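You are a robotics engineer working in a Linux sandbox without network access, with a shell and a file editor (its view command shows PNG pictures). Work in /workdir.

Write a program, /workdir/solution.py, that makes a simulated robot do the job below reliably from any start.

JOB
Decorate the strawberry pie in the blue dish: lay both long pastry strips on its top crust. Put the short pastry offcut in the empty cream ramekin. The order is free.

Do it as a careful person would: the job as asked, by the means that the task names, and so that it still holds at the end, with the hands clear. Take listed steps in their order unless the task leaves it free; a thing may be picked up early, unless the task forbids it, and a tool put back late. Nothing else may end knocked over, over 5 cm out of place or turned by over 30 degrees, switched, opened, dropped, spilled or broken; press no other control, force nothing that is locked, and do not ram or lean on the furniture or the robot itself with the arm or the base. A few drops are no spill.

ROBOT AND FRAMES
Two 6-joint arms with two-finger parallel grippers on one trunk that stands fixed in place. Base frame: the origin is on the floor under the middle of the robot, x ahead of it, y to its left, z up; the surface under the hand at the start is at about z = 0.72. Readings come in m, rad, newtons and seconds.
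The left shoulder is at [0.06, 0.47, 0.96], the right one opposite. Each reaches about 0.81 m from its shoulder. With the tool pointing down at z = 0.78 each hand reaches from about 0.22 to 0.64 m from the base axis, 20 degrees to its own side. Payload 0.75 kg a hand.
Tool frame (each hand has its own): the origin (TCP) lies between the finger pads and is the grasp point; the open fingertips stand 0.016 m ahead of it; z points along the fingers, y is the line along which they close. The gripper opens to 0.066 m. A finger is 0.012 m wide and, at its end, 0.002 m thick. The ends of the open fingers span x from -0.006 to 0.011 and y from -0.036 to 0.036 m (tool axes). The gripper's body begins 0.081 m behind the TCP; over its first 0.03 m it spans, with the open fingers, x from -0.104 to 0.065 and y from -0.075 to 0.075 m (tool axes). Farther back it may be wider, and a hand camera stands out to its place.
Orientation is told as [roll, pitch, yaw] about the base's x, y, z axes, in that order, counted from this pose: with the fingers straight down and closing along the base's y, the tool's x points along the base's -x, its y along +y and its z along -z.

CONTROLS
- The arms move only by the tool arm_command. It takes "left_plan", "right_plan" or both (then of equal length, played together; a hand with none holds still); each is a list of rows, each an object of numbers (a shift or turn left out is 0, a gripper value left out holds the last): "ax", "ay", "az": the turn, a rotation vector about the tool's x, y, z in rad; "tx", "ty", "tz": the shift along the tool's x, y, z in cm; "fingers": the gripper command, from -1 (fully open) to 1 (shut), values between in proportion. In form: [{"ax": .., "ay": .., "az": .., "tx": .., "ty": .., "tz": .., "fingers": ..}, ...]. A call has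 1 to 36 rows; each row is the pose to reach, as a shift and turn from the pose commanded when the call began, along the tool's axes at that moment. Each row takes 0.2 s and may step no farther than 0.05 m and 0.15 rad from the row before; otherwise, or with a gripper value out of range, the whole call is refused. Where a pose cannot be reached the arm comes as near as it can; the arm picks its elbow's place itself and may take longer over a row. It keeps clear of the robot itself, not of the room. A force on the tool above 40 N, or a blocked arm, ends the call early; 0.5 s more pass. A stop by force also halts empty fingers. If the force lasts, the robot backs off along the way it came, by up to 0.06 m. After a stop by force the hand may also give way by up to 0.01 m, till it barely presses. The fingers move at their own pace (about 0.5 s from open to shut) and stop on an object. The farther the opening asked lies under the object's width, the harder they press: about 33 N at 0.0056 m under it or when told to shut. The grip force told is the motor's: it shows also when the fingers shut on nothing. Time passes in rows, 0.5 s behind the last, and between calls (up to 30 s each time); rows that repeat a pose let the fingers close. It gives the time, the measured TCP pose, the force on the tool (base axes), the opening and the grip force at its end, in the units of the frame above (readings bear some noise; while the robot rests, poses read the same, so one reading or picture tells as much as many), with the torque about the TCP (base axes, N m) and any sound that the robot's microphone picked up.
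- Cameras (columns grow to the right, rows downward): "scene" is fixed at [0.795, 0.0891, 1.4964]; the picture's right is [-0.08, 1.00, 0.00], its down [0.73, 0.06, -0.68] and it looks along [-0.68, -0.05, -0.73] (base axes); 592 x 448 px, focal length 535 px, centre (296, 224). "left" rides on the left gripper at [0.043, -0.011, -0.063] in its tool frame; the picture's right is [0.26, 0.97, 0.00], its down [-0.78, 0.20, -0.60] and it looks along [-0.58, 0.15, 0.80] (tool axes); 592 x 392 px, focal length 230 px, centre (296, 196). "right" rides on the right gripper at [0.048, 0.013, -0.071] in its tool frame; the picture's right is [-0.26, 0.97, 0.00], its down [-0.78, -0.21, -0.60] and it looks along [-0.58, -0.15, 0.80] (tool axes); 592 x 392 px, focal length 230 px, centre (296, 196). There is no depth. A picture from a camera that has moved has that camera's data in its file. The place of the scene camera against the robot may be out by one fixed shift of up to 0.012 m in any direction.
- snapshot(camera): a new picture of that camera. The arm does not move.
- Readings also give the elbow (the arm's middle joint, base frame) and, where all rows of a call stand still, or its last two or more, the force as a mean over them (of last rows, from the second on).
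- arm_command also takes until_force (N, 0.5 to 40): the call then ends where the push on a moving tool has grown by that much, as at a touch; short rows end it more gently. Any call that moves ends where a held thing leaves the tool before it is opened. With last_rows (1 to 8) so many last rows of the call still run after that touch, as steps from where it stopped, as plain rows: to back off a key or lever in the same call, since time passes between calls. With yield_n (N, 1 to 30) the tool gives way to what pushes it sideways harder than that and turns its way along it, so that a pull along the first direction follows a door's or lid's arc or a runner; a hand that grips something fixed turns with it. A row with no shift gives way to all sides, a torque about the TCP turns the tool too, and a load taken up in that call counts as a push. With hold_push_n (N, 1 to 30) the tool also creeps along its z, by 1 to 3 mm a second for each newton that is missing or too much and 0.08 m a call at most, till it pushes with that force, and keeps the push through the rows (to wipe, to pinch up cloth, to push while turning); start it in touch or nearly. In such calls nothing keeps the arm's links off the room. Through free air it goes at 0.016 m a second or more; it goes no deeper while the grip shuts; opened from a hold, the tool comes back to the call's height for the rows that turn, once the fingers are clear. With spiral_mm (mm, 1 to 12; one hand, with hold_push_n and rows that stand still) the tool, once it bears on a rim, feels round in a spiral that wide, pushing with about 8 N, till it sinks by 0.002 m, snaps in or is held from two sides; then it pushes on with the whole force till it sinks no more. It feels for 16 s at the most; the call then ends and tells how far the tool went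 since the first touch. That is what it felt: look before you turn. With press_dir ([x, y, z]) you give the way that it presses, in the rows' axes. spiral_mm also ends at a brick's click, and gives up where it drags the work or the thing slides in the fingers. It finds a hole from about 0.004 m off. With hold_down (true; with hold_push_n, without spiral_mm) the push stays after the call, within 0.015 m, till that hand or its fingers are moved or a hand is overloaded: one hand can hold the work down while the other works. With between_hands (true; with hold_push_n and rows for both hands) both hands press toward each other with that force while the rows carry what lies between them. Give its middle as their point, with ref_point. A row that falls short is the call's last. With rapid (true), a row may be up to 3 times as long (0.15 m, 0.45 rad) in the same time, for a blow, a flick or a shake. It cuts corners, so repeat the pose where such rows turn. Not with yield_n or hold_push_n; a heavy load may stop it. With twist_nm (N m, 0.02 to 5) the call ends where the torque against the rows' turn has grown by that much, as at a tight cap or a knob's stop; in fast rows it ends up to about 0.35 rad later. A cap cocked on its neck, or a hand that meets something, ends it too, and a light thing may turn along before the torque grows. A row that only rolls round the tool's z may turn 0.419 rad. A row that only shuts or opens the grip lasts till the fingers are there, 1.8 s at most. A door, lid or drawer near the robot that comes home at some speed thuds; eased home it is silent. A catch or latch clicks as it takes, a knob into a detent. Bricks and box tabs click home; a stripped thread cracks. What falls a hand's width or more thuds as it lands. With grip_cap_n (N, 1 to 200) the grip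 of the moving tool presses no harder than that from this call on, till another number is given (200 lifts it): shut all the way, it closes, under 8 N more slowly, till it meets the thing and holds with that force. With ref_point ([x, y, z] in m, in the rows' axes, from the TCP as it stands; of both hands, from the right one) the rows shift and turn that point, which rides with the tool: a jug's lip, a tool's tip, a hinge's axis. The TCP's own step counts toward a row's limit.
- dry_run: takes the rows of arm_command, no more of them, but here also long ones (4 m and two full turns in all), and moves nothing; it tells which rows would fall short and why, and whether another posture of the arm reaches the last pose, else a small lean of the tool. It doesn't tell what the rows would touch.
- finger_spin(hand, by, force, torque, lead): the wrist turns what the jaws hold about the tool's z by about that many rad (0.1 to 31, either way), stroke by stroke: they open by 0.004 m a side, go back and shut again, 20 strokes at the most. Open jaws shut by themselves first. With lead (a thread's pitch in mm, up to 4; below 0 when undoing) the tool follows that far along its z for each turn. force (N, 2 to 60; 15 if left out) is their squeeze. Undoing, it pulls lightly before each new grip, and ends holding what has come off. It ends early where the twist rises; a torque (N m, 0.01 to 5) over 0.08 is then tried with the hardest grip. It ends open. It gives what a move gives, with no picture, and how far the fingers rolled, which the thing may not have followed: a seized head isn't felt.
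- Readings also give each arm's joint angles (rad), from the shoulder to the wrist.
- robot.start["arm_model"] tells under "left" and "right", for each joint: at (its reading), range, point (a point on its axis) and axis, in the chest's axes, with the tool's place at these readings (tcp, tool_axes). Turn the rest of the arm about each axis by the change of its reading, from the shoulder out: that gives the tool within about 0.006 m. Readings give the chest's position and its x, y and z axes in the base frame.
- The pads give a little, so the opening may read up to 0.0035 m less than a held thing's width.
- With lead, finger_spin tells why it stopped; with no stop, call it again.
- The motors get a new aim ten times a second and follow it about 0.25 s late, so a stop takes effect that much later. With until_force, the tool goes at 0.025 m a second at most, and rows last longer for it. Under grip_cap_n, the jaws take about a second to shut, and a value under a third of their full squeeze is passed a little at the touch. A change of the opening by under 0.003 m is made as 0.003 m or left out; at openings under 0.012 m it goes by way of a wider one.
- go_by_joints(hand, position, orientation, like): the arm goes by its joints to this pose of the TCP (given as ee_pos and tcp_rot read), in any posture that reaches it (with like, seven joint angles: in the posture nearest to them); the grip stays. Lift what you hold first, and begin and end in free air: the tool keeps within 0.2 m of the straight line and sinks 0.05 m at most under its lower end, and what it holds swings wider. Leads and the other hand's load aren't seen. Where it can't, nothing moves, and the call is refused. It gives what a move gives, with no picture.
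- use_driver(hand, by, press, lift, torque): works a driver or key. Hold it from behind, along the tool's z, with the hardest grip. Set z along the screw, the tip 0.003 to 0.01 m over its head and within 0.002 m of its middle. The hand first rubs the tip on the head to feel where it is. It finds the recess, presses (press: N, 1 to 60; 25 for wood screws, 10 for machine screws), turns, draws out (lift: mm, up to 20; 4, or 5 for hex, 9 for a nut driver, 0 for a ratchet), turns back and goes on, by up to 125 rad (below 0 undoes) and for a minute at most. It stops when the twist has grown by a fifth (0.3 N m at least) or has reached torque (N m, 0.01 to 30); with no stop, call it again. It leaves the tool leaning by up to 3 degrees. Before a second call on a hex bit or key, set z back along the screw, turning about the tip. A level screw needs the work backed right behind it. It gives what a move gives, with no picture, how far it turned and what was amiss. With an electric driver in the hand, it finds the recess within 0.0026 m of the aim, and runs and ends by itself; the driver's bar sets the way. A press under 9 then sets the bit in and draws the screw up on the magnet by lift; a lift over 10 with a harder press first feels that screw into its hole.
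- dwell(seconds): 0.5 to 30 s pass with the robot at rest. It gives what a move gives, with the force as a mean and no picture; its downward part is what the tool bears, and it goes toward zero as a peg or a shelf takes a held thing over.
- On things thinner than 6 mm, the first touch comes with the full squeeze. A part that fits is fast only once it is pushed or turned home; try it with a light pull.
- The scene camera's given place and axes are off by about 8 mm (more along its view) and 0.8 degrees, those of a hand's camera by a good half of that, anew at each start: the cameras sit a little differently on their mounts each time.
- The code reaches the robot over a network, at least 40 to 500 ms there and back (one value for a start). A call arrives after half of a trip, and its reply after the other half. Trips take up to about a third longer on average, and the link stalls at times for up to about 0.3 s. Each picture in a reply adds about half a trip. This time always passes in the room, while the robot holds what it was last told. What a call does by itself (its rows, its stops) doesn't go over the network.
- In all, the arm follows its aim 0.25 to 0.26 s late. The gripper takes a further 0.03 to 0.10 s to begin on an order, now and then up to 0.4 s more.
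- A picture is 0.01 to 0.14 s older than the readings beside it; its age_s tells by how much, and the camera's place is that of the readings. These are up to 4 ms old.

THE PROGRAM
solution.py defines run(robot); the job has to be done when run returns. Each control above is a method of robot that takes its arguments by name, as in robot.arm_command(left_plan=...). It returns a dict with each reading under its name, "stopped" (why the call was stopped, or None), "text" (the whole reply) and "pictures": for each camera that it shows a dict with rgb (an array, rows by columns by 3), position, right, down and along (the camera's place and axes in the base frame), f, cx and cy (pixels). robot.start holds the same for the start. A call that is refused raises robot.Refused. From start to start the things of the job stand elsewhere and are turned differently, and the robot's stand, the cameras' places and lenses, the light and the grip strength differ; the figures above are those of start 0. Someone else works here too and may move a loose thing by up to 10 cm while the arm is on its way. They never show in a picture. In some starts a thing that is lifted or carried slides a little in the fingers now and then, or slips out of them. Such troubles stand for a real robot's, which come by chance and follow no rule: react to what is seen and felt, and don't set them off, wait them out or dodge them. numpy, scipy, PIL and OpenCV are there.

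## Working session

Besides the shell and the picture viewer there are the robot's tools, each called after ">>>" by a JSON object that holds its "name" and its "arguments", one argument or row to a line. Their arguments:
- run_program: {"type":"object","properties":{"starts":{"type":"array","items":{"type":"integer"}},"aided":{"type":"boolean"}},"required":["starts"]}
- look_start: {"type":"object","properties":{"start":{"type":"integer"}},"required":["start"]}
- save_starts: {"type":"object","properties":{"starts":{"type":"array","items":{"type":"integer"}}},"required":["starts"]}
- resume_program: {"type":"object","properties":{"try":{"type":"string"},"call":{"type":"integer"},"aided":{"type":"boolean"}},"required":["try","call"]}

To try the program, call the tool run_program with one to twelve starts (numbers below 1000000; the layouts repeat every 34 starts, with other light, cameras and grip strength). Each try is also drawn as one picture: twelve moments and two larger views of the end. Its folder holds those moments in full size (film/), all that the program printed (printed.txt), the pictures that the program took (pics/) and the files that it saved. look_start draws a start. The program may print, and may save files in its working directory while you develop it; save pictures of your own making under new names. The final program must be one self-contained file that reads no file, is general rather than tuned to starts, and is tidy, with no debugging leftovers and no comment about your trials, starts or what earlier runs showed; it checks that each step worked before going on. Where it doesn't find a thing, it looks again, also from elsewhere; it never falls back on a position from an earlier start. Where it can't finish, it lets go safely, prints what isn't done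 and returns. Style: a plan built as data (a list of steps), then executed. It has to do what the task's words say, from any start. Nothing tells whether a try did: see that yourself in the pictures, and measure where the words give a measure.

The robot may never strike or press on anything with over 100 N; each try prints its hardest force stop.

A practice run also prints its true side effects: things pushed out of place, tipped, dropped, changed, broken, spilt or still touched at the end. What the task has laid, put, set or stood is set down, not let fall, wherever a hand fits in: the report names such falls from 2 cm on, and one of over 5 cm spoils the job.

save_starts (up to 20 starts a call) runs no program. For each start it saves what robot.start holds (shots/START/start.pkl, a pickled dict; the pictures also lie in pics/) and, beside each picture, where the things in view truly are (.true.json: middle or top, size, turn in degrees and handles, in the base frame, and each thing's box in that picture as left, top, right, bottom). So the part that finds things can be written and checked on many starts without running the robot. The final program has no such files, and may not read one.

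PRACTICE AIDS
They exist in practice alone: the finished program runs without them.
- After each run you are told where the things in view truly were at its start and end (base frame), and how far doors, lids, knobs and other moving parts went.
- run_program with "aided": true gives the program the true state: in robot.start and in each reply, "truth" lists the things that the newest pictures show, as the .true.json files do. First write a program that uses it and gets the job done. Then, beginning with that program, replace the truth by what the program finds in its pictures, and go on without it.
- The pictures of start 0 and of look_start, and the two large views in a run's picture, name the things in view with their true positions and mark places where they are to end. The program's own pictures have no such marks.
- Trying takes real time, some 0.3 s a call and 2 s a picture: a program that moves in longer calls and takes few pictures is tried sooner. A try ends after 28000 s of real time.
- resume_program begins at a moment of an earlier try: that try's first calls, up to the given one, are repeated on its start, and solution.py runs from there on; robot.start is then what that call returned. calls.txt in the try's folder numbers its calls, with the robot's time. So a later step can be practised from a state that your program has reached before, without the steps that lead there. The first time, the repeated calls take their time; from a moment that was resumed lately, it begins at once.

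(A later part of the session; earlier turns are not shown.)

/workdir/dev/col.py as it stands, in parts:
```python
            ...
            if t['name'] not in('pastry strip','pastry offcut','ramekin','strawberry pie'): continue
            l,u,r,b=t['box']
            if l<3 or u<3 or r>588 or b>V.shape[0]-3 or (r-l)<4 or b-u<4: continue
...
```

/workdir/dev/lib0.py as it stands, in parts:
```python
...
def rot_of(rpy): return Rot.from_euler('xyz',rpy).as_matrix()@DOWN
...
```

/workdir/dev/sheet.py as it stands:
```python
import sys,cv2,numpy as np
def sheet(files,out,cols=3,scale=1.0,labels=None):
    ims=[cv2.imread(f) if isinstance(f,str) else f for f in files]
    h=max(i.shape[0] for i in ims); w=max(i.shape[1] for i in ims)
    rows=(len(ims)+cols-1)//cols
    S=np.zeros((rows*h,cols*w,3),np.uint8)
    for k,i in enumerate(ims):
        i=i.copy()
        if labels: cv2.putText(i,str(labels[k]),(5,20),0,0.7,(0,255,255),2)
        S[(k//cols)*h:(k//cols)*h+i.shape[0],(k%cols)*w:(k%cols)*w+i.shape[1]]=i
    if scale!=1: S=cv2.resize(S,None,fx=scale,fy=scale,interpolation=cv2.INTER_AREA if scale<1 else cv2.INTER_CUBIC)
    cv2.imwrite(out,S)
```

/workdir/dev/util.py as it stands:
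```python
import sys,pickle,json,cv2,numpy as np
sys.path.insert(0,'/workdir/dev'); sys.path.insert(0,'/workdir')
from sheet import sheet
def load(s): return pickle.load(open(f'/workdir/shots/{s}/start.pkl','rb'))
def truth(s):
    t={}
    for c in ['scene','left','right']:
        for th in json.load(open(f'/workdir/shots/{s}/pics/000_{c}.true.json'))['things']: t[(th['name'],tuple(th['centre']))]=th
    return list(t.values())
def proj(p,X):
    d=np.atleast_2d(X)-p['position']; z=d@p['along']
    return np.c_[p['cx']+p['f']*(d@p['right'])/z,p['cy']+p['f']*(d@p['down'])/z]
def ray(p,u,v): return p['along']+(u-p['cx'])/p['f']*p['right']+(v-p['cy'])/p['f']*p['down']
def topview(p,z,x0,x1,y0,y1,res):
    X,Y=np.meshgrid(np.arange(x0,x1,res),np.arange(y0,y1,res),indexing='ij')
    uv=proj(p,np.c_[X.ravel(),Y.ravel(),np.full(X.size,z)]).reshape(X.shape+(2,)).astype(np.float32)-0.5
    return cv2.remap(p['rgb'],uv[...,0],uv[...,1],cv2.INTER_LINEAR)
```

View /workdir/dev/view/a.png

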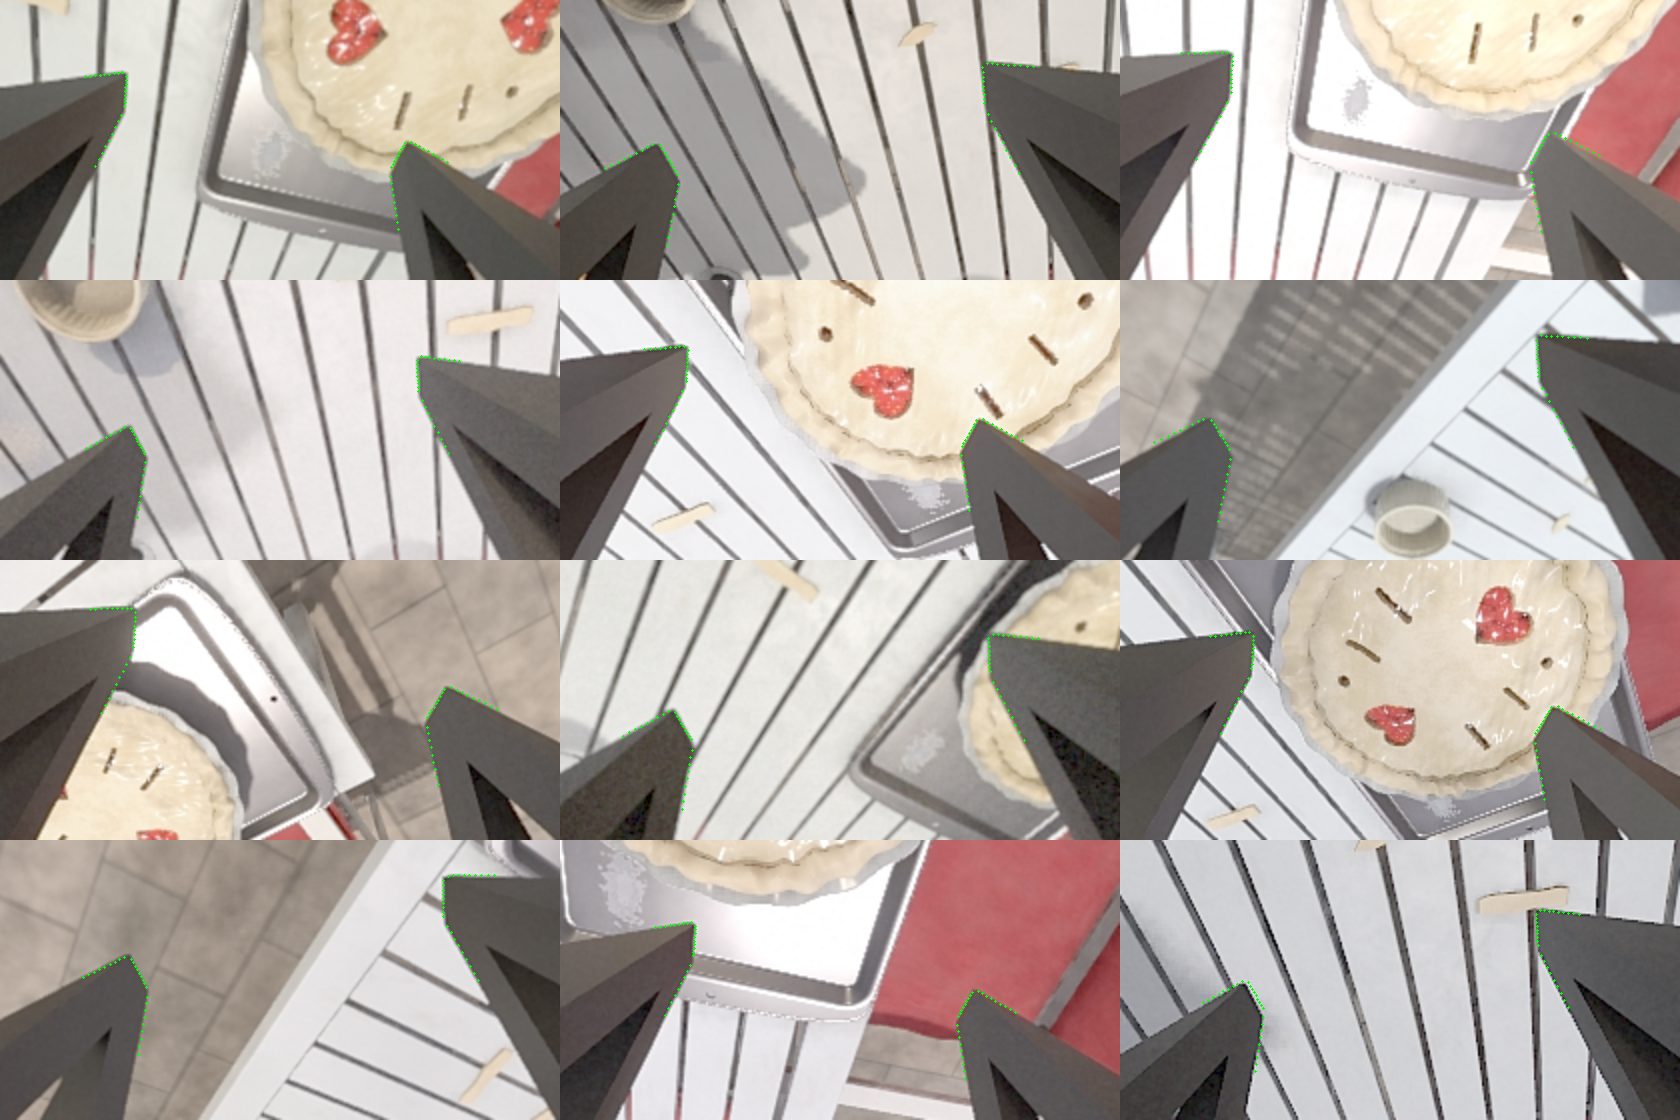

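```bash
cd /workdir; sed -i "s/            l,u,r,b=t\['box'\]/            if 'box' not in t: continue\n            l,u,r,b=t['box']/" dev/col.py; python3 dev/col.py
```

```text
(False, 'pastry offcut') 34
[  0.17   0.19   0.21   0.22   0.05   0.09   0.12   0.13   0.88   0.89   0.92   0.98  -0.07  -0.05  -0.01   0.05  -0.14  -0.06  -0.01   0.07 167.44 180.54 200.24 252.09]
(False, 'pastry strip') 68
[  0.15   0.19   0.21   0.23   0.05   0.09   0.12   0.13   0.89   0.92   0.93   0.96  -0.07  -0.05  -0.01   0.06  -0.14  -0.07  -0.01   0.07 167.43 176.8  197.68 251.03]
(False, 'ramekin') 33
[  0.11   0.13   0.17   0.18   0.06   0.07   0.08   0.09   0.32   0.41   0.6    0.72  -0.07  -0.06  -0.02   0.04  -0.14  -0.07  -0.01   0.06 170.13 186.14 198.44 252.3 ]
(False, 'strawberry pie') 17
[  0.21   0.22   0.22   0.23   0.11   0.11   0.12   0.13   0.77   0.81   0.88   0.97  -0.07  -0.06  -0.02   0.05  -0.06  -0.06  -0.01   0.06 175.41 186.02 197.51 221.18]
(True, 'pastry offcut') 41
[  0.19   0.19   0.2    0.22   0.02   0.08   0.12   0.13   0.88   0.89   0.91   0.96  -0.06  -0.05  -0.01   0.07  -0.06  -0.04  -0.01   0.05 163.75 178.42 203.2  254.55]
(True, 'pastry strip') 93
[  0.     0.19   0.2    0.24   0.01   0.08   0.12   0.13   0.3    0.91   0.93   1.04  -0.06  -0.05  -0.01   0.07  -0.08  -0.04  -0.01   0.07 159.24 175.45 200.69 254.28]
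(True, 'ramekin') 27
[  0.11   0.15   0.17   0.19   0.07   0.08   0.08   0.12   0.26   0.44   0.65   0.75  -0.08  -0.06  -0.01   0.06  -0.07  -0.04  -0.01   0.07 163.8  184.54 207.55 254.78]
(True, 'strawberry pie') 5
[  0.2    0.2    0.21   0.22   0.1    0.1    0.12   0.13   0.84   0.86   0.93   0.98  -0.07  -0.05  -0.03   0.02  -0.07  -0.05  -0.03   0.02 168.84 181.82 201.81 220.26]
```

```bash
cd /workdir; mkdir -p dev/src; cat > dev/src/a_see.py <<'E'
"""Lay two pastry strips on the pie's top crust and put the offcut in the cream ramekin.

The scene camera gives a rough map, from which a plan (a list of steps) is built. Each step is
steered and checked with the hand's own camera. After the plan, or after a step that failed, the
table is surveyed anew and whatever is still to do is planned again.

Units are metres and radians, in the base frame unless the tool's axes are named.
"""
from dataclasses import dataclass, field, replace

import cv2
import numpy as np
from scipy.ndimage import map_coordinates
from scipy.spatial.transform import Rotation

TABLE = 0.72
PASTRY_TOP = TABLE + 0.003
WORK_AREA = ((0.14, -0.75), (0.95, 0.75))

UP = np.array([0.0, 0.0, 1.0])
POINTING_DOWN = np.diag([-1.0, 1.0, -1.0])
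FULL_OPENING = 0.066
# In the tool's axes: the point between the finger ends, and the edge of one finger end (with y
# counted outward from its pad).
TIP = np.array([0.003, 0.0, 0.016])
FINGER_EDGE = np.array([[0.0112, 0.0060, 0.0020], [0.0078, 0.0005, 0.0160],
                        [-0.0019, 0.0004, 0.0165], [-0.0096, 0.0026, 0.0005]])


@dataclass(frozen=True)
class Vessel:
    """A round thing that takes pastry; rim and floor are heights in the base frame."""
    name: str
    radius: float
    rim: float
    floor: float
    foot_radius: float  # 0 where the side differs in colour from the top


PIE = Vessel("pie", radius=0.124, rim=TABLE + 0.054, floor=TABLE + 0.055, foot_radius=0.0)
RAMEKIN = Vessel("ramekin", radius=0.0445, rim=TABLE + 0.044, floor=TABLE + 0.006, foot_radius=0.040)


@dataclass
class Piece:
    """A piece of pastry that lies loose."""
    xy: np.ndarray
    angle: float
    length: float
    area: float

    @property
    def kind(self):
        return "strip" if self.length > 0.05 or self.area > 480e-6 else "offcut"


# ------------------------------------------------------------------------------------- geometry

def unit(vectors):
    return vectors / np.linalg.norm(vectors, axis=-1, keepdims=True)


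def direction(angle):
    return np.stack([np.cos(angle), np.sin(angle)], axis=-1)


def wrap(angle, period=2 * np.pi):
    return (angle + period / 2) % period - period / 2


def distance(a, b):
    return np.linalg.norm(np.subtract(a, b), axis=-1)


def turn(vector):
    return Rotation.from_rotvec(vector).as_matrix()


def turn_vector(matrix):
    return Rotation.from_matrix(matrix).as_rotvec()


def at_height(xy, z):
    return np.concatenate([xy, np.full(np.shape(xy)[:-1] + (1,), z)], axis=-1)


def grid(*ranges):
    return np.stack(np.meshgrid(*ranges, indexing="ij"), axis=-1)


def spread(half, step):
    return np.arange(-round(half / step), round(half / step) + 1) * step


def around(xy, half):
    return np.asarray(xy) - half, np.asarray(xy) + half


def cells_of(area, step):
    (x0, y0), (x1, y1) = area
    return grid(np.arange(x0, x1, step), np.arange(y0, y1, step))


def disc(diameter, step):
    size = int(diameter / step) | 1
    return cv2.getStructuringElement(cv2.MORPH_ELLIPSE, (size, size))


# --------------------------------------------------------------------------------------- seeing

class View:
    """A picture with its camera's pose, split into lightness, yellowness and redness."""

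    def __init__(self, picture):
        self.rgb = np.asarray(picture["rgb"], np.uint8)
        self.position = np.array(picture["position"], float)
        self.axes = np.column_stack([picture[name] for name in ("right", "down", "along")])
        self.focal = picture["f"]
        self.centre = np.array([picture["cx"], picture["cy"]]) - 0.5
        smooth = cv2.GaussianBlur(self.rgb.astype(np.float32), (0, 0), 0.7)
        red, green, blue = cv2.split(np.log(smooth + 10))
        self.light = smooth.mean(axis=2) / max(np.percentile(smooth.mean(axis=2), 95), 1.0)
        self.yellow = green - blue
        self.red = red - green

    def pixels(self, points):
        local = (points - self.position) @ self.axes
        return self.centre + self.focal * local[..., :2] / np.maximum(local[..., 2:], 1e-4)

    def rays(self, pixels):
        return unit(at_height((pixels - self.centre) / self.focal, 1.0) @ self.axes.T)

    def sample(self, image, points, outside=0.0):
        return read_pixels(image, self.pixels(points), outside)


def read_pixels(image, pixels, outside=0.0):
    return map_coordinates(image, [pixels[..., 1], pixels[..., 0]], order=1, cval=outside)


def fit_camera_mount(view, tcp, axes, opening):
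    """Find how far a hand camera sits from its told place, from where it sees the finger ends.

    Returns the shift in the tool's axes and how clearly the fingers stood out (0 to 1).
    """
    shares = np.linspace(0.1, 0.9, 9)[:, None]
    points, normals = [], []
    for side in (-1, 1):
        edge = tcp + ((FINGER_EDGE + [0, opening / 2, 0]) * [1, side, 1]) @ axes.T
        for start, end in zip(edge, edge[1:]):
            along = unit(view.pixels(end) - view.pixels(start))
            points.extend(start + shares * (end - start))
            normals.extend([side * np.array([-along[1], along[0]])] * len(shares))
    points, normals = np.array(points), np.array(normals)
    shade = np.log(view.light + 0.05)
    best = np.zeros(3)
    for half, step, band in ((0.012, 0.001, 2.5), (0.0015, 0.00025, 1.2)):
        across = spread(half, step)
        shifts = best + grid(across, across, 2 * across).reshape(-1, 3) @ view.axes.T
        pixels = view.pixels(points - shifts[:, None])
        contrast = read_pixels(shade, pixels + band * normals) - read_pixels(shade, pixels - band * normals)
        scores = np.tanh(contrast).mean(axis=1)
        best = shifts[scores.argmax()]
    return axes.T @ best, scores.max()


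def fit_table_tilt(view):
    """Return the turn that makes the table level in this view, or None if too little of it shows.

    The gaps between the slats are parallel, which gives the slope along them, and evenly
    spaced, which gives the slope across them.
    """
    lines = cv2.createLineSegmentDetector().detect(cv2.cvtColor(view.rgb, cv2.COLOR_RGB2GRAY))[0]
    if lines is None:
        return None
    ends = lines.reshape(-1, 2, 2)
    rays = view.rays(ends)
    lengths, middles = distance(ends[:, 0], ends[:, 1]), unit(rays.sum(axis=1))
    height = view.position[2] - TABLE
    near = (lengths > 18) & (-middles[:, 2] > height / np.hypot(height, 0.38))
    if near.sum() < 12:
        return None
    lengths, middles, normals = lengths[near], middles[near], unit(np.cross(rays[near, 0], rays[near, 1]))

    def agreement(ways):
        miss = (ways @ normals.T) / np.sqrt(1.001 - (ways @ middles.T) ** 2)
        return np.exp(-(miss / 0.012) ** 2)

    bearing, slope = grid(np.arange(0, np.pi, 0.009), spread(0.2, 0.009)).reshape(-1, 2).T
    ways = unit(np.column_stack([direction(bearing), slope]))
    along = ways[(agreement(ways) @ lengths).argmax()]
    for _ in range(4):
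        along = np.linalg.eigh((normals.T * agreement(along) * lengths ** 2) @ normals)[1][:, 0]
    gaps = agreement(along) > 0.2
    if gaps.sum() < 12 or lengths[gaps].sum() < 1500:
        return None

    across = unit(np.cross(UP, along))
    up = np.cross(along, across)
    angles = np.arctan2(middles[gaps] @ across, -middles[gaps] @ up)
    dark_side = np.sign(np.cross(normals[gaps], middles[gaps]) @ along)
    weights = np.sqrt(lengths[gaps]) / np.sqrt(lengths[gaps]).sum()
    slope, pitch = grid(spread(0.2, 0.002), np.geomspace(0.04, 0.065, 150)).reshape(-1, 2).T
    phases = np.exp(2j * np.pi * height * np.tan(angles - slope[:, None]) / pitch[:, None])
    evenness = sum(np.abs(phases @ (weights * (dark_side == side))) for side in (-1, 1))
    if evenness.max() < 0.85:
        return None
    slope = slope[evenness.argmax()]
    return turn(np.cross(up * np.cos(slope) - across * np.sin(slope), UP))


def find_pieces(view, area, step):
    """Find the loose pastry in an area: small patches, yellower than the plain top around them."""
    cells = cells_of(area, step)
    points = at_height(cells, PASTRY_TOP)
    light, yellow, red = (view.sample(image, points) for image in (view.light, view.yellow, view.red))
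    seen = light > 0.16
    if not seen.any():
        return []
    usual = np.median(yellow[seen])
    coded = np.clip(np.where(seen, yellow - usual, 0) * 400 + 128, 0, 255).astype(np.uint8)
    ground = usual + (cv2.medianBlur(coded, int(0.05 / step) | 1).astype(float) - 128) / 400
    excess = yellow - ground
    pastry = (seen & (excess > 0.1) & (red < 0.35)).astype(np.uint8)
    cores = cv2.morphologyEx(pastry, cv2.MORPH_OPEN, disc(0.005, step))
    count, labels = cv2.connectedComponents(pastry & cv2.dilate(cores, disc(0.018, step)))
    pieces = []
    for label in range(1, count):
        patch = (labels == label) & (cores > 0)
        size = patch.sum() * step ** 2
        if not 90e-6 < size < 1500e-6:
            continue
        offsets = cells[patch] - cells[patch].mean(axis=0)
        axis = np.linalg.eigh(offsets.T @ offsets)[1][:, 1]
        length, width = np.ptp(offsets @ axis) + step, np.ptp(offsets @ [-axis[1], axis[0]]) + step
        halo = [cv2.dilate(patch.astype(np.uint8), disc(span, step)) > 0 for span in (0.008, 0.028)]
        ring = halo[1] & ~halo[0] & seen
        if not 0.016 < length < 0.095 or width > 0.032 or ring.sum() < 0.4 * (halo[1] & ~halo[0]).sum():
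            continue
        plain = (yellow[ring] < np.median(yellow[patch]) - 0.09) & (red[ring] < np.median(red[patch]) + 0.1)
        if plain.mean() > 0.8 and np.median(excess[patch]) > 0.135:
            pieces.append(Piece(cells[patch].mean(axis=0), np.arctan2(axis[1], axis[0]), length, size))
    return pieces


def outline_scores(view, vessel, centres, band):
    """Tell for each centre how well a yellowish outline of the vessel's shape stands there."""
    normals = direction(np.linspace(0, 2 * np.pi, 48, endpoint=False))
    edge = centres[:, None] + vessel.radius * normals
    if vessel.foot_radius:
        eye, scale = view.position[:2], (view.position[2] - vessel.rim) / (view.position[2] - TABLE)
        foot = eye + (centres[:, None] + vessel.foot_radius * normals - eye) * scale
        edge = np.where(((foot - edge) * normals).sum(axis=-1, keepdims=True) > 0, foot, edge)
    yellow = np.where((view.light > 0.2) & (view.red < 0.35), view.yellow, np.nan)
    inside, outside, middle = (view.sample(yellow, at_height(edge + offset * normals, vessel.rim), np.nan)
                               for offset in (-band, band, -0.5 * vessel.radius))
    contrast = np.tanh((np.fmin(inside, middle + 0.03) - outside) / 0.12)
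    seen = ~np.isnan(inside + outside)
    return np.where(seen, contrast, 0).sum(axis=1) / np.maximum(seen.sum(axis=1), 0.35 * len(normals)) \
        * (0.7 + 0.3 * seen.mean(axis=1))


def find_vessel(view, vessel, area):
    """Return the middle of the pie or the ramekin within an area, or None."""
    centres = cells_of(area, 0.006).reshape(-1, 2)
    best = centres[outline_scores(view, vessel, centres, 0.007).argmax()]
    centres = cells_of(around(best, 0.008), 0.001).reshape(-1, 2)
    scores = outline_scores(view, vessel, centres, 0.005)
    top = scores > scores.max() - 0.03
    return centres[top].mean(axis=0) if scores.max() > 0.45 else None
E
cat > dev/t_see.py <<'E'
import sys,time; sys.path.insert(0,'dev'); sys.path.insert(0,'dev/src')
from util import *
from a_see import *
from lib0 import rot_of
np.set_printoptions(precision=3,suppress=True,linewidth=170)
def best(v,ves,area):
    c=find_vessel(v,ves,area)
    if c is None:
        cs=cells_of(area,.006).reshape(-1,2); return None,outline_scores(v,ves,cs,.007).max()
    return c,outline_scores(v,ves,c[None],.005)[0]
for s in (map(int,sys.argv[2:]) if sys.argv[2:] else range(34)):
    d=load(s); T=truth(s)
    for cam in sys.argv[1].split(','):
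        t0=time.time(); v=View(d['pictures'][cam]); out=f'{s:2d} {cam:5s}'
        if cam!='scene':
            P=np.array(d[cam+'_ee_pos']);R=rot_of(d[cam+'_tcp_rot'])
            o,sc=fit_camera_mount(v,P,R,d[cam+'_gripper_width']); v.position+=R@o
            C=fit_table_tilt(v); out+=' m%.2f '%sc+('T' if C is not None else '-')
            if C is not None: v.position=P+C@(v.position-P); v.axes=C@v.axes
        for ves,n in((PIE,'strawberry pie'),(RAMEKIN,'ramekin')):
            c,sc=best(v,ves,WORK_AREA); tc=[t for t in T if t['name']==n][0]['centre'][:2]
            out+=f' {ves.name[:3]} {sc:.2f} '+('  --' if c is None else '%4.0f'%(distance(c,tc)*1000))
        for p in find_pieces(v,WORK_AREA,0.0015):
            t=min([t for t in T if 'pastry' in t['name']],key=lambda t:distance(t['centre'][:2],p.xy)); e=distance(t['centre'][:2],p.xy)
            out+=f' | {p.kind[0]} {p.length*1000:.0f} {p.area*1e6:.0f} e{e*1000:.0f}'+('' if e<.04 and p.kind in t['name'] else f' !!{p.xy}')
        print(out,'%.1fs'%(time.time()-t0))
E
python3 dev/t_see.py scene
```

```text
 0 scene pie 0.68   17 ram 0.77    5 | o 26 94 e279 !![0.275 0.297] | s 75 1132 e10 | o 34 443 e9 | o 31 104 e366 !![0.379 0.394] | o 35 97 e316 !![0.396 0.347] | s 70 1114 e12 0.7s
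 1 scene pie 0.86   23 ram 0.79   21 | s 74 999 e18 | o 31 396 e19 | s 68 976 e20 0.7s
 2 scene pie 0.71   20 ram 0.80   17 | o 28 99 e270 !![0.283 0.29 ] | s 76 1114 e15 | o 33 407 e16 | s 71 1118 e21 0.6s
 3 scene pie 0.89   17 ram 0.82    9 | s 75 1163 e9 | o 32 112 e370 !![0.389 0.4  ] | o 36 439 e9 | s 70 1141 e13 0.6s
 4 scene pie 0.66   14 ram 0.69   14 | o 31 92 e347 !![0.359 0.395] | s 76 1127 e8 | s 72 1102 e11 | o 34 448 e10 0.6s
 5 scene pie 0.72   21 ram 0.78   23 | s 76 1064 e23 | o 32 401 e22 | s 71 1060 e20 0.7s
 6 scene pie 0.71    6 ram 0.77    7 | s 75 999 e7 | s 70 983 e4 | o 31 371 e5 0.7s
 7 scene pie 0.80   13 ram 0.81   14 | s 75 1134 e12 | o 34 443 e12 | s 69 1098 e9 0.6s
 8 scene pie 0.62   12 ram 0.80   10 | o 36 430 e7 | s 79 1215 e9 | s 72 1224 e9 | o 33 151 e238 !![ 0.512 -0.137] | o 25 101 e326 !![ 0.651 -0.141] | o 31 198 e310 !![ 0.678 -0.204] 0.7s
 9 scene pie 0.71    4 ram 0.82   13 | s 75 1186 e11 | o 35 454 e11 | s 71 1154 e5 0.7s
10 scene pie 0.81   16 ram 0.75    9 | s 74 1008 e9 | s 70 988 e12 | o 32 371 e9 0.7s
11 scene pie 0.74   14 ram 0.77   12 | s 75 1091 e9 | o 33 419 e9 | s 70 1069 e12 0.6s
12 scene pie 0.55   26 ram 0.71   22 | s 63 225 e178 !![0.227 0.157] | s 77 1192 e20 | o 35 470 e18 | s 73 1177 e14 0.7s
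13 scene pie 0.68   19 ram 0.68   22 | s 76 1051 e22 | s 71 1001 e17 | o 34 387 e19 0.7s
14 scene pie 0.72   14 ram 0.77   17 | o 29 94 e219 !![0.336 0.247] | s 82 1120 e12 | o 34 369 e14 | o 32 112 e309 !![0.44  0.344] | s 72 1096 e15 | s 84 1210 e610 !![ 0.51  -0.665] | o 18 196 e558 !![ 0.662 -0.551] | o 39 371 e728 !![ 0.73  -0.707] 0.7s
15 scene pie 0.81    9 ram 0.81    7 | s 57 288 e142 !![0.259 0.138] | o 31 126 e315 !![0.275 0.334] | s 75 1096 e5 | o 35 423 e6 | s 71 1096 e9 0.6s
16 scene pie 0.69    9 ram 0.72   18 | o 29 128 e311 !![0.298 0.385] | s 76 1134 e17 | o 36 425 e16 | o 34 148 e398 !![0.401 0.48 ] | o 33 115 e349 !![0.421 0.433] | s 71 1118 e10 0.6s
17 scene pie 0.78    8 ram 0.77    7 | o 31 144 e229 !![0.418 0.286] | o 32 126 e316 !![0.424 0.425] | s 78 1078 e4 | s 71 1116 e8 | o 34 412 e6 0.7s
18 scene pie 0.66    6 ram 0.70    2 | o 27 119 e307 !![0.352 0.331] | s 77 1069 e6 | s 72 1060 e7 | o 34 414 e5 0.7s
19 scene pie 0.82   10 ram 0.85   20 | s 77 1136 e14 | o 35 436 e16 | s 71 1055 e13 0.7s
20 scene pie 0.66   16 ram 0.78   21 | s 78 1242 e17 | o 35 477 e19 | s 72 1156 e20 0.6s
21 scene pie 0.72   11 ram 0.84   16 | s 92 387 e136 !![ 0.248 -0.106] | o 28 115 e311 !![0.279 0.331] | s 75 1163 e17 | o 29 126 e398 !![0.384 0.428] | o 34 434 e15 | s 71 1152 e10 0.8s
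22 scene pie 0.45   34 ram 0.76   35 | s 77 1094 e31 | o 33 396 e31 | s 71 1046 e28 0.7s
23 scene pie 0.68   18 ram 0.82   22 | s 77 1127 e21 | o 34 448 e22 | s 57 1033 e478 !![ 0.423 -0.545] | s 71 1084 e21 0.6s
24 scene pie 0.49   -- ram 0.65   19 | s 79 1228 e12 | o 36 479 e10 | s 73 1228 e7 0.9s
25 scene pie 0.49   22 ram 0.79   30 | s 76 1082 e29 | o 34 110 e272 !![0.397 0.402] | o 34 405 e30 | s 69 1062 e31 | o 29 223 e360 !![0.568 0.474] 0.7s
26 scene pie 0.72   13 ram 0.84    6 | s 76 1062 e9 | o 33 401 e8 | s 69 1040 e11 0.7s
27 scene pie 0.56   42 ram 0.73   39 | o 24 99 e290 !![0.22  0.287] | o 37 146 e356 !![0.328 0.383] | o 32 423 e32 | s 70 1060 e32 | o 32 184 e254 !![0.593 0.245] 0.8s
28 scene pie 0.62   11 ram 0.70   11 | o 48 234 e49 !![0.3  0.03] | s 77 1102 e7 | o 34 403 e11 | s 71 1114 e13 0.7s
29 scene pie 0.75   16 ram 0.80   23 | s 76 1060 e23 | o 32 385 e23 | s 70 1024 e20 0.7s
30 scene pie 0.83    7 ram 0.76   21 | s 72 902 e19 | o 31 333 e19 | o 25 99 e309 !![0.42  0.343] | s 68 950 e13 | o 41 378 e543 !![ 0.691 -0.514] 0.8s
31 scene pie 0.78    9 ram 0.75    3 | o 28 112 e292 !![0.298 0.365] | s 76 1132 e5 | o 34 423 e5 | o 29 106 e379 !![0.402 0.461] | s 70 1098 e8 0.6s
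32 scene pie 0.60    4 ram 0.78    9 | s 76 1188 e5 | o 36 454 e3 | s 71 1168 e3 0.6s
33 scene pie 0.81   16 ram 0.85   24 | s 75 1076 e21 | o 34 414 e21 | s 70 1053 e18 0.7s
```

```bash
cd /workdir && ls && ls dev dev/src && cat dev/src/a_see.py
```

```text
dev
pics
runs
shots
solution.py
start0
dev:
col.py
crops.py
lib0.py
ov.py
sheet.py
slat.py
src
t_see.py
tipcal.py
tipfit.py
util.py
view

dev/src:
a_see.py
"""Lay two pastry strips on the pie's top crust and put the offcut in the cream ramekin.

The scene camera gives a rough map, from which a plan (a list of steps) is built. Each step is
steered and checked with the hand's own camera. After the plan, or after a step that failed, the
table is surveyed anew and whatever is still to do is planned again.

Units are metres and radians, in the base frame unless the tool's axes are named.
"""
from dataclasses import dataclass, field, replace

import cv2
import numpy as np
from scipy.ndimage import map_coordinates
from scipy.spatial.transform import Rotation

TABLE = 0.72
PASTRY_TOP = TABLE + 0.003
WORK_AREA = ((0.14, -0.75), (0.95, 0.75))

UP = np.array([0.0, 0.0, 1.0])
POINTING_DOWN = np.diag([-1.0, 1.0, -1.0])
FULL_OPENING = 0.066
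# In the tool's axes: the point between the finger ends, and the edge of one finger end (with y
# counted outward from its pad).
TIP = np.array([0.003, 0.0, 0.016])
FINGER_EDGE = np.array([[0.0112, 0.0060, 0.0020], [0.0078, 0.0005, 0.0160],
                        [-0.0019, 0.0004, 0.0165], [-0.0096, 0.0026, 0.0005]])


@dataclass(frozen=True)
class Vessel:
    """A round thing that takes pastry; rim and floor are heights in the base frame."""
    name: str
    radius: float
    rim: float
    floor: float
    foot_radius: float  # 0 where the side differs in colour from the top


PIE = Vessel("pie", radius=0.124, rim=TABLE + 0.054, floor=TABLE + 0.055, foot_radius=0.0)
RAMEKIN = Vessel("ramekin", radius=0.0445, rim=TABLE + 0.044, floor=TABLE + 0.006, foot_radius=0.040)


@dataclass
class Piece:
    """A piece of pastry that lies loose."""
    xy: np.ndarray
    angle: float
    length: float
    area: float

    @property
    def kind(self):
        return "strip" if self.length > 0.05 or self.area > 480e-6 else "offcut"


# ------------------------------------------------------------------------------------- geometry

def unit(vectors):
    return vectors / np.linalg.norm(vectors, axis=-1, keepdims=True)


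def direction(angle):
    return np.stack([np.cos(angle), np.sin(angle)], axis=-1)


def wrap(angle, period=2 * np.pi):
    return (angle + period / 2) % period - period / 2


def distance(a, b):
    return np.linalg.norm(np.subtract(a, b), axis=-1)


def turn(vector):
    return Rotation.from_rotvec(vector).as_matrix()


def turn_vector(matrix):
    return Rotation.from_matrix(matrix).as_rotvec()


def at_height(xy, z):
    return np.concatenate([xy, np.full(np.shape(xy)[:-1] + (1,), z)], axis=-1)


def grid(*ranges):
    return np.stack(np.meshgrid(*ranges, indexing="ij"), axis=-1)


def spread(half, step):
    return np.arange(-round(half / step), round(half / step) + 1) * step


def around(xy, half):
    return np.asarray(xy) - half, np.asarray(xy) + half


def cells_of(area, step):
    (x0, y0), (x1, y1) = area
    return grid(np.arange(x0, x1, step), np.arange(y0, y1, step))


def disc(diameter, step):
    size = int(diameter / step) | 1
    return cv2.getStructuringElement(cv2.MORPH_ELLIPSE, (size, size))


# --------------------------------------------------------------------------------------- seeing

class View:
    """A picture with its camera's pose, split into lightness, yellowness and redness."""

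    def __init__(self, picture):
        self.rgb = np.asarray(picture["rgb"], np.uint8)
        self.position = np.array(picture["position"], float)
        self.axes = np.column_stack([picture[name] for name in ("right", "down", "along")])
        self.focal = picture["f"]
        self.centre = np.array([picture["cx"], picture["cy"]]) - 0.5
        smooth = cv2.GaussianBlur(self.rgb.astype(np.float32), (0, 0), 0.7)
        red, green, blue = cv2.split(np.log(smooth + 10))
        self.light = smooth.mean(axis=2) / max(np.percentile(smooth.mean(axis=2), 95), 1.0)
        self.yellow = green - blue
        self.red = red - green

    def pixels(self, points):
        local = (points - self.position) @ self.axes
        return self.centre + self.focal * local[..., :2] / np.maximum(local[..., 2:], 1e-4)

    def rays(self, pixels):
        return unit(at_height((pixels - self.centre) / self.focal, 1.0) @ self.axes.T)

    def sample(self, image, points, outside=0.0):
        return read_pixels(image, self.pixels(points), outside)


def read_pixels(image, pixels, outside=0.0):
    return map_coordinates(image, [pixels[..., 1], pixels[..., 0]], order=1, cval=outside)


def fit_camera_mount(view, tcp, axes, opening):
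    """Find how far a hand camera sits from its told place, from where it sees the finger ends.

    Returns the shift in the tool's axes and how clearly the fingers stood out (0 to 1).
    """
    shares = np.linspace(0.1, 0.9, 9)[:, None]
    points, normals = [], []
    for side in (-1, 1):
        edge = tcp + ((FINGER_EDGE + [0, opening / 2, 0]) * [1, side, 1]) @ axes.T
        for start, end in zip(edge, edge[1:]):
            along = unit(view.pixels(end) - view.pixels(start))
            points.extend(start + shares * (end - start))
            normals.extend([side * np.array([-along[1], along[0]])] * len(shares))
    points, normals = np.array(points), np.array(normals)
    shade = np.log(view.light + 0.05)
    best = np.zeros(3)
    for half, step, band in ((0.012, 0.001, 2.5), (0.0015, 0.00025, 1.2)):
        across = spread(half, step)
        shifts = best + grid(across, across, 2 * across).reshape(-1, 3) @ view.axes.T
        pixels = view.pixels(points - shifts[:, None])
        contrast = read_pixels(shade, pixels + band * normals) - read_pixels(shade, pixels - band * normals)
        scores = np.tanh(contrast).mean(axis=1)
        best = shifts[scores.argmax()]
    return axes.T @ best, scores.max()


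def fit_table_tilt(view):
    """Return the turn that makes the table level in this view, or None if too little of it shows.

    The gaps between the slats are parallel, which gives the slope along them, and evenly
    spaced, which gives the slope across them.
    """
    lines = cv2.createLineSegmentDetector().detect(cv2.cvtColor(view.rgb, cv2.COLOR_RGB2GRAY))[0]
    if lines is None:
        return None
    ends = lines.reshape(-1, 2, 2)
    rays = view.rays(ends)
    lengths, middles = distance(ends[:, 0], ends[:, 1]), unit(rays.sum(axis=1))
    height = view.position[2] - TABLE
    near = (lengths > 18) & (-middles[:, 2] > height / np.hypot(height, 0.38))
    if near.sum() < 12:
        return None
    lengths, middles, normals = lengths[near], middles[near], unit(np.cross(rays[near, 0], rays[near, 1]))

    def agreement(ways):
        miss = (ways @ normals.T) / np.sqrt(1.001 - (ways @ middles.T) ** 2)
        return np.exp(-(miss / 0.012) ** 2)

    bearing, slope = grid(np.arange(0, np.pi, 0.009), spread(0.2, 0.009)).reshape(-1, 2).T
    ways = unit(np.column_stack([direction(bearing), slope]))
    along = ways[(agreement(ways) @ lengths).argmax()]
    for _ in range(4):
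        along = np.linalg.eigh((normals.T * agreement(along) * lengths ** 2) @ normals)[1][:, 0]
    gaps = agreement(along) > 0.2
    if gaps.sum() < 12 or lengths[gaps].sum() < 1500:
        return None

    across = unit(np.cross(UP, along))
    up = np.cross(along, across)
    angles = np.arctan2(middles[gaps] @ across, -middles[gaps] @ up)
    dark_side = np.sign(np.cross(normals[gaps], middles[gaps]) @ along)
    weights = np.sqrt(lengths[gaps]) / np.sqrt(lengths[gaps]).sum()
    slope, pitch = grid(spread(0.2, 0.002), np.geomspace(0.04, 0.065, 150)).reshape(-1, 2).T
    phases = np.exp(2j * np.pi * height * np.tan(angles - slope[:, None]) / pitch[:, None])
    evenness = sum(np.abs(phases @ (weights * (dark_side == side))) for side in (-1, 1))
    if evenness.max() < 0.85:
        return None
    slope = slope[evenness.argmax()]
    return turn(np.cross(up * np.cos(slope) - across * np.sin(slope), UP))


def find_pieces(view, area, step):
    """Find the loose pastry in an area: small patches, yellower than the plain top around them."""
    cells = cells_of(area, step)
    points = at_height(cells, PASTRY_TOP)
    light, yellow, red = (view.sample(image, points) for image in (view.light, view.yellow, view.red))
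    seen = light > 0.16
    if not seen.any():
        return []
    usual = np.median(yellow[seen])
    coded = np.clip(np.where(seen, yellow - usual, 0) * 400 + 128, 0, 255).astype(np.uint8)
    ground = usual + (cv2.medianBlur(coded, int(0.05 / step) | 1).astype(float) - 128) / 400
    excess = yellow - ground
    pastry = (seen & (excess > 0.1) & (red < 0.35)).astype(np.uint8)
    cores = cv2.morphologyEx(pastry, cv2.MORPH_OPEN, disc(0.005, step))
    count, labels = cv2.connectedComponents(pastry & cv2.dilate(cores, disc(0.018, step)))
    pieces = []
    for label in range(1, count):
        patch = (labels == label) & (cores > 0)
        size = patch.sum() * step ** 2
        if not 90e-6 < size < 1500e-6:
            continue
        offsets = cells[patch] - cells[patch].mean(axis=0)
        axis = np.linalg.eigh(offsets.T @ offsets)[1][:, 1]
        length, width = np.ptp(offsets @ axis) + step, np.ptp(offsets @ [-axis[1], axis[0]]) + step
        halo = [cv2.dilate(patch.astype(np.uint8), disc(span, step)) > 0 for span in (0.008, 0.028)]
        ring = halo[1] & ~halo[0] & seen
        if not 0.016 < length < 0.095 or width > 0.032 or ring.sum() < 0.4 * (halo[1] & ~halo[0]).sum():
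            continue
        plain = (yellow[ring] < np.median(yellow[patch]) - 0.09) & (red[ring] < np.median(red[patch]) + 0.1)
        if plain.mean() > 0.8 and np.median(excess[patch]) > 0.135:
            pieces.append(Piece(cells[patch].mean(axis=0), np.arctan2(axis[1], axis[0]), length, size))
    return pieces


def outline_scores(view, vessel, centres, band):
    """Tell for each centre how well a yellowish outline of the vessel's shape stands there."""
    normals = direction(np.linspace(0, 2 * np.pi, 48, endpoint=False))
    edge = centres[:, None] + vessel.radius * normals
    if vessel.foot_radius:
        eye, scale = view.position[:2], (view.position[2] - vessel.rim) / (view.position[2] - TABLE)
        foot = eye + (centres[:, None] + vessel.foot_radius * normals - eye) * scale
        edge = np.where(((foot - edge) * normals).sum(axis=-1, keepdims=True) > 0, foot, edge)
    yellow = np.where((view.light > 0.2) & (view.red < 0.35), view.yellow, np.nan)
    inside, outside, middle = (view.sample(yellow, at_height(edge + offset * normals, vessel.rim), np.nan)
                               for offset in (-band, band, -0.5 * vessel.radius))
    contrast = np.tanh((np.fmin(inside, middle + 0.03) - outside) / 0.12)
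    seen = ~np.isnan(inside + outside)
    return np.where(seen, contrast, 0).sum(axis=1) / np.maximum(seen.sum(axis=1), 0.35 * len(normals)) \
        * (0.7 + 0.3 * seen.mean(axis=1))


def find_vessel(view, vessel, area):
    """Return the middle of the pie or the ramekin within an area, or None."""
    centres = cells_of(area, 0.006).reshape(-1, 2)
    best = centres[outline_scores(view, vessel, centres, 0.007).argmax()]
    centres = cells_of(around(best, 0.008), 0.001).reshape(-1, 2)
    scores = outline_scores(view, vessel, centres, 0.005)
    top = scores > scores.max() - 0.03
    return centres[top].mean(axis=0) if scores.max() > 0.45 else None
```

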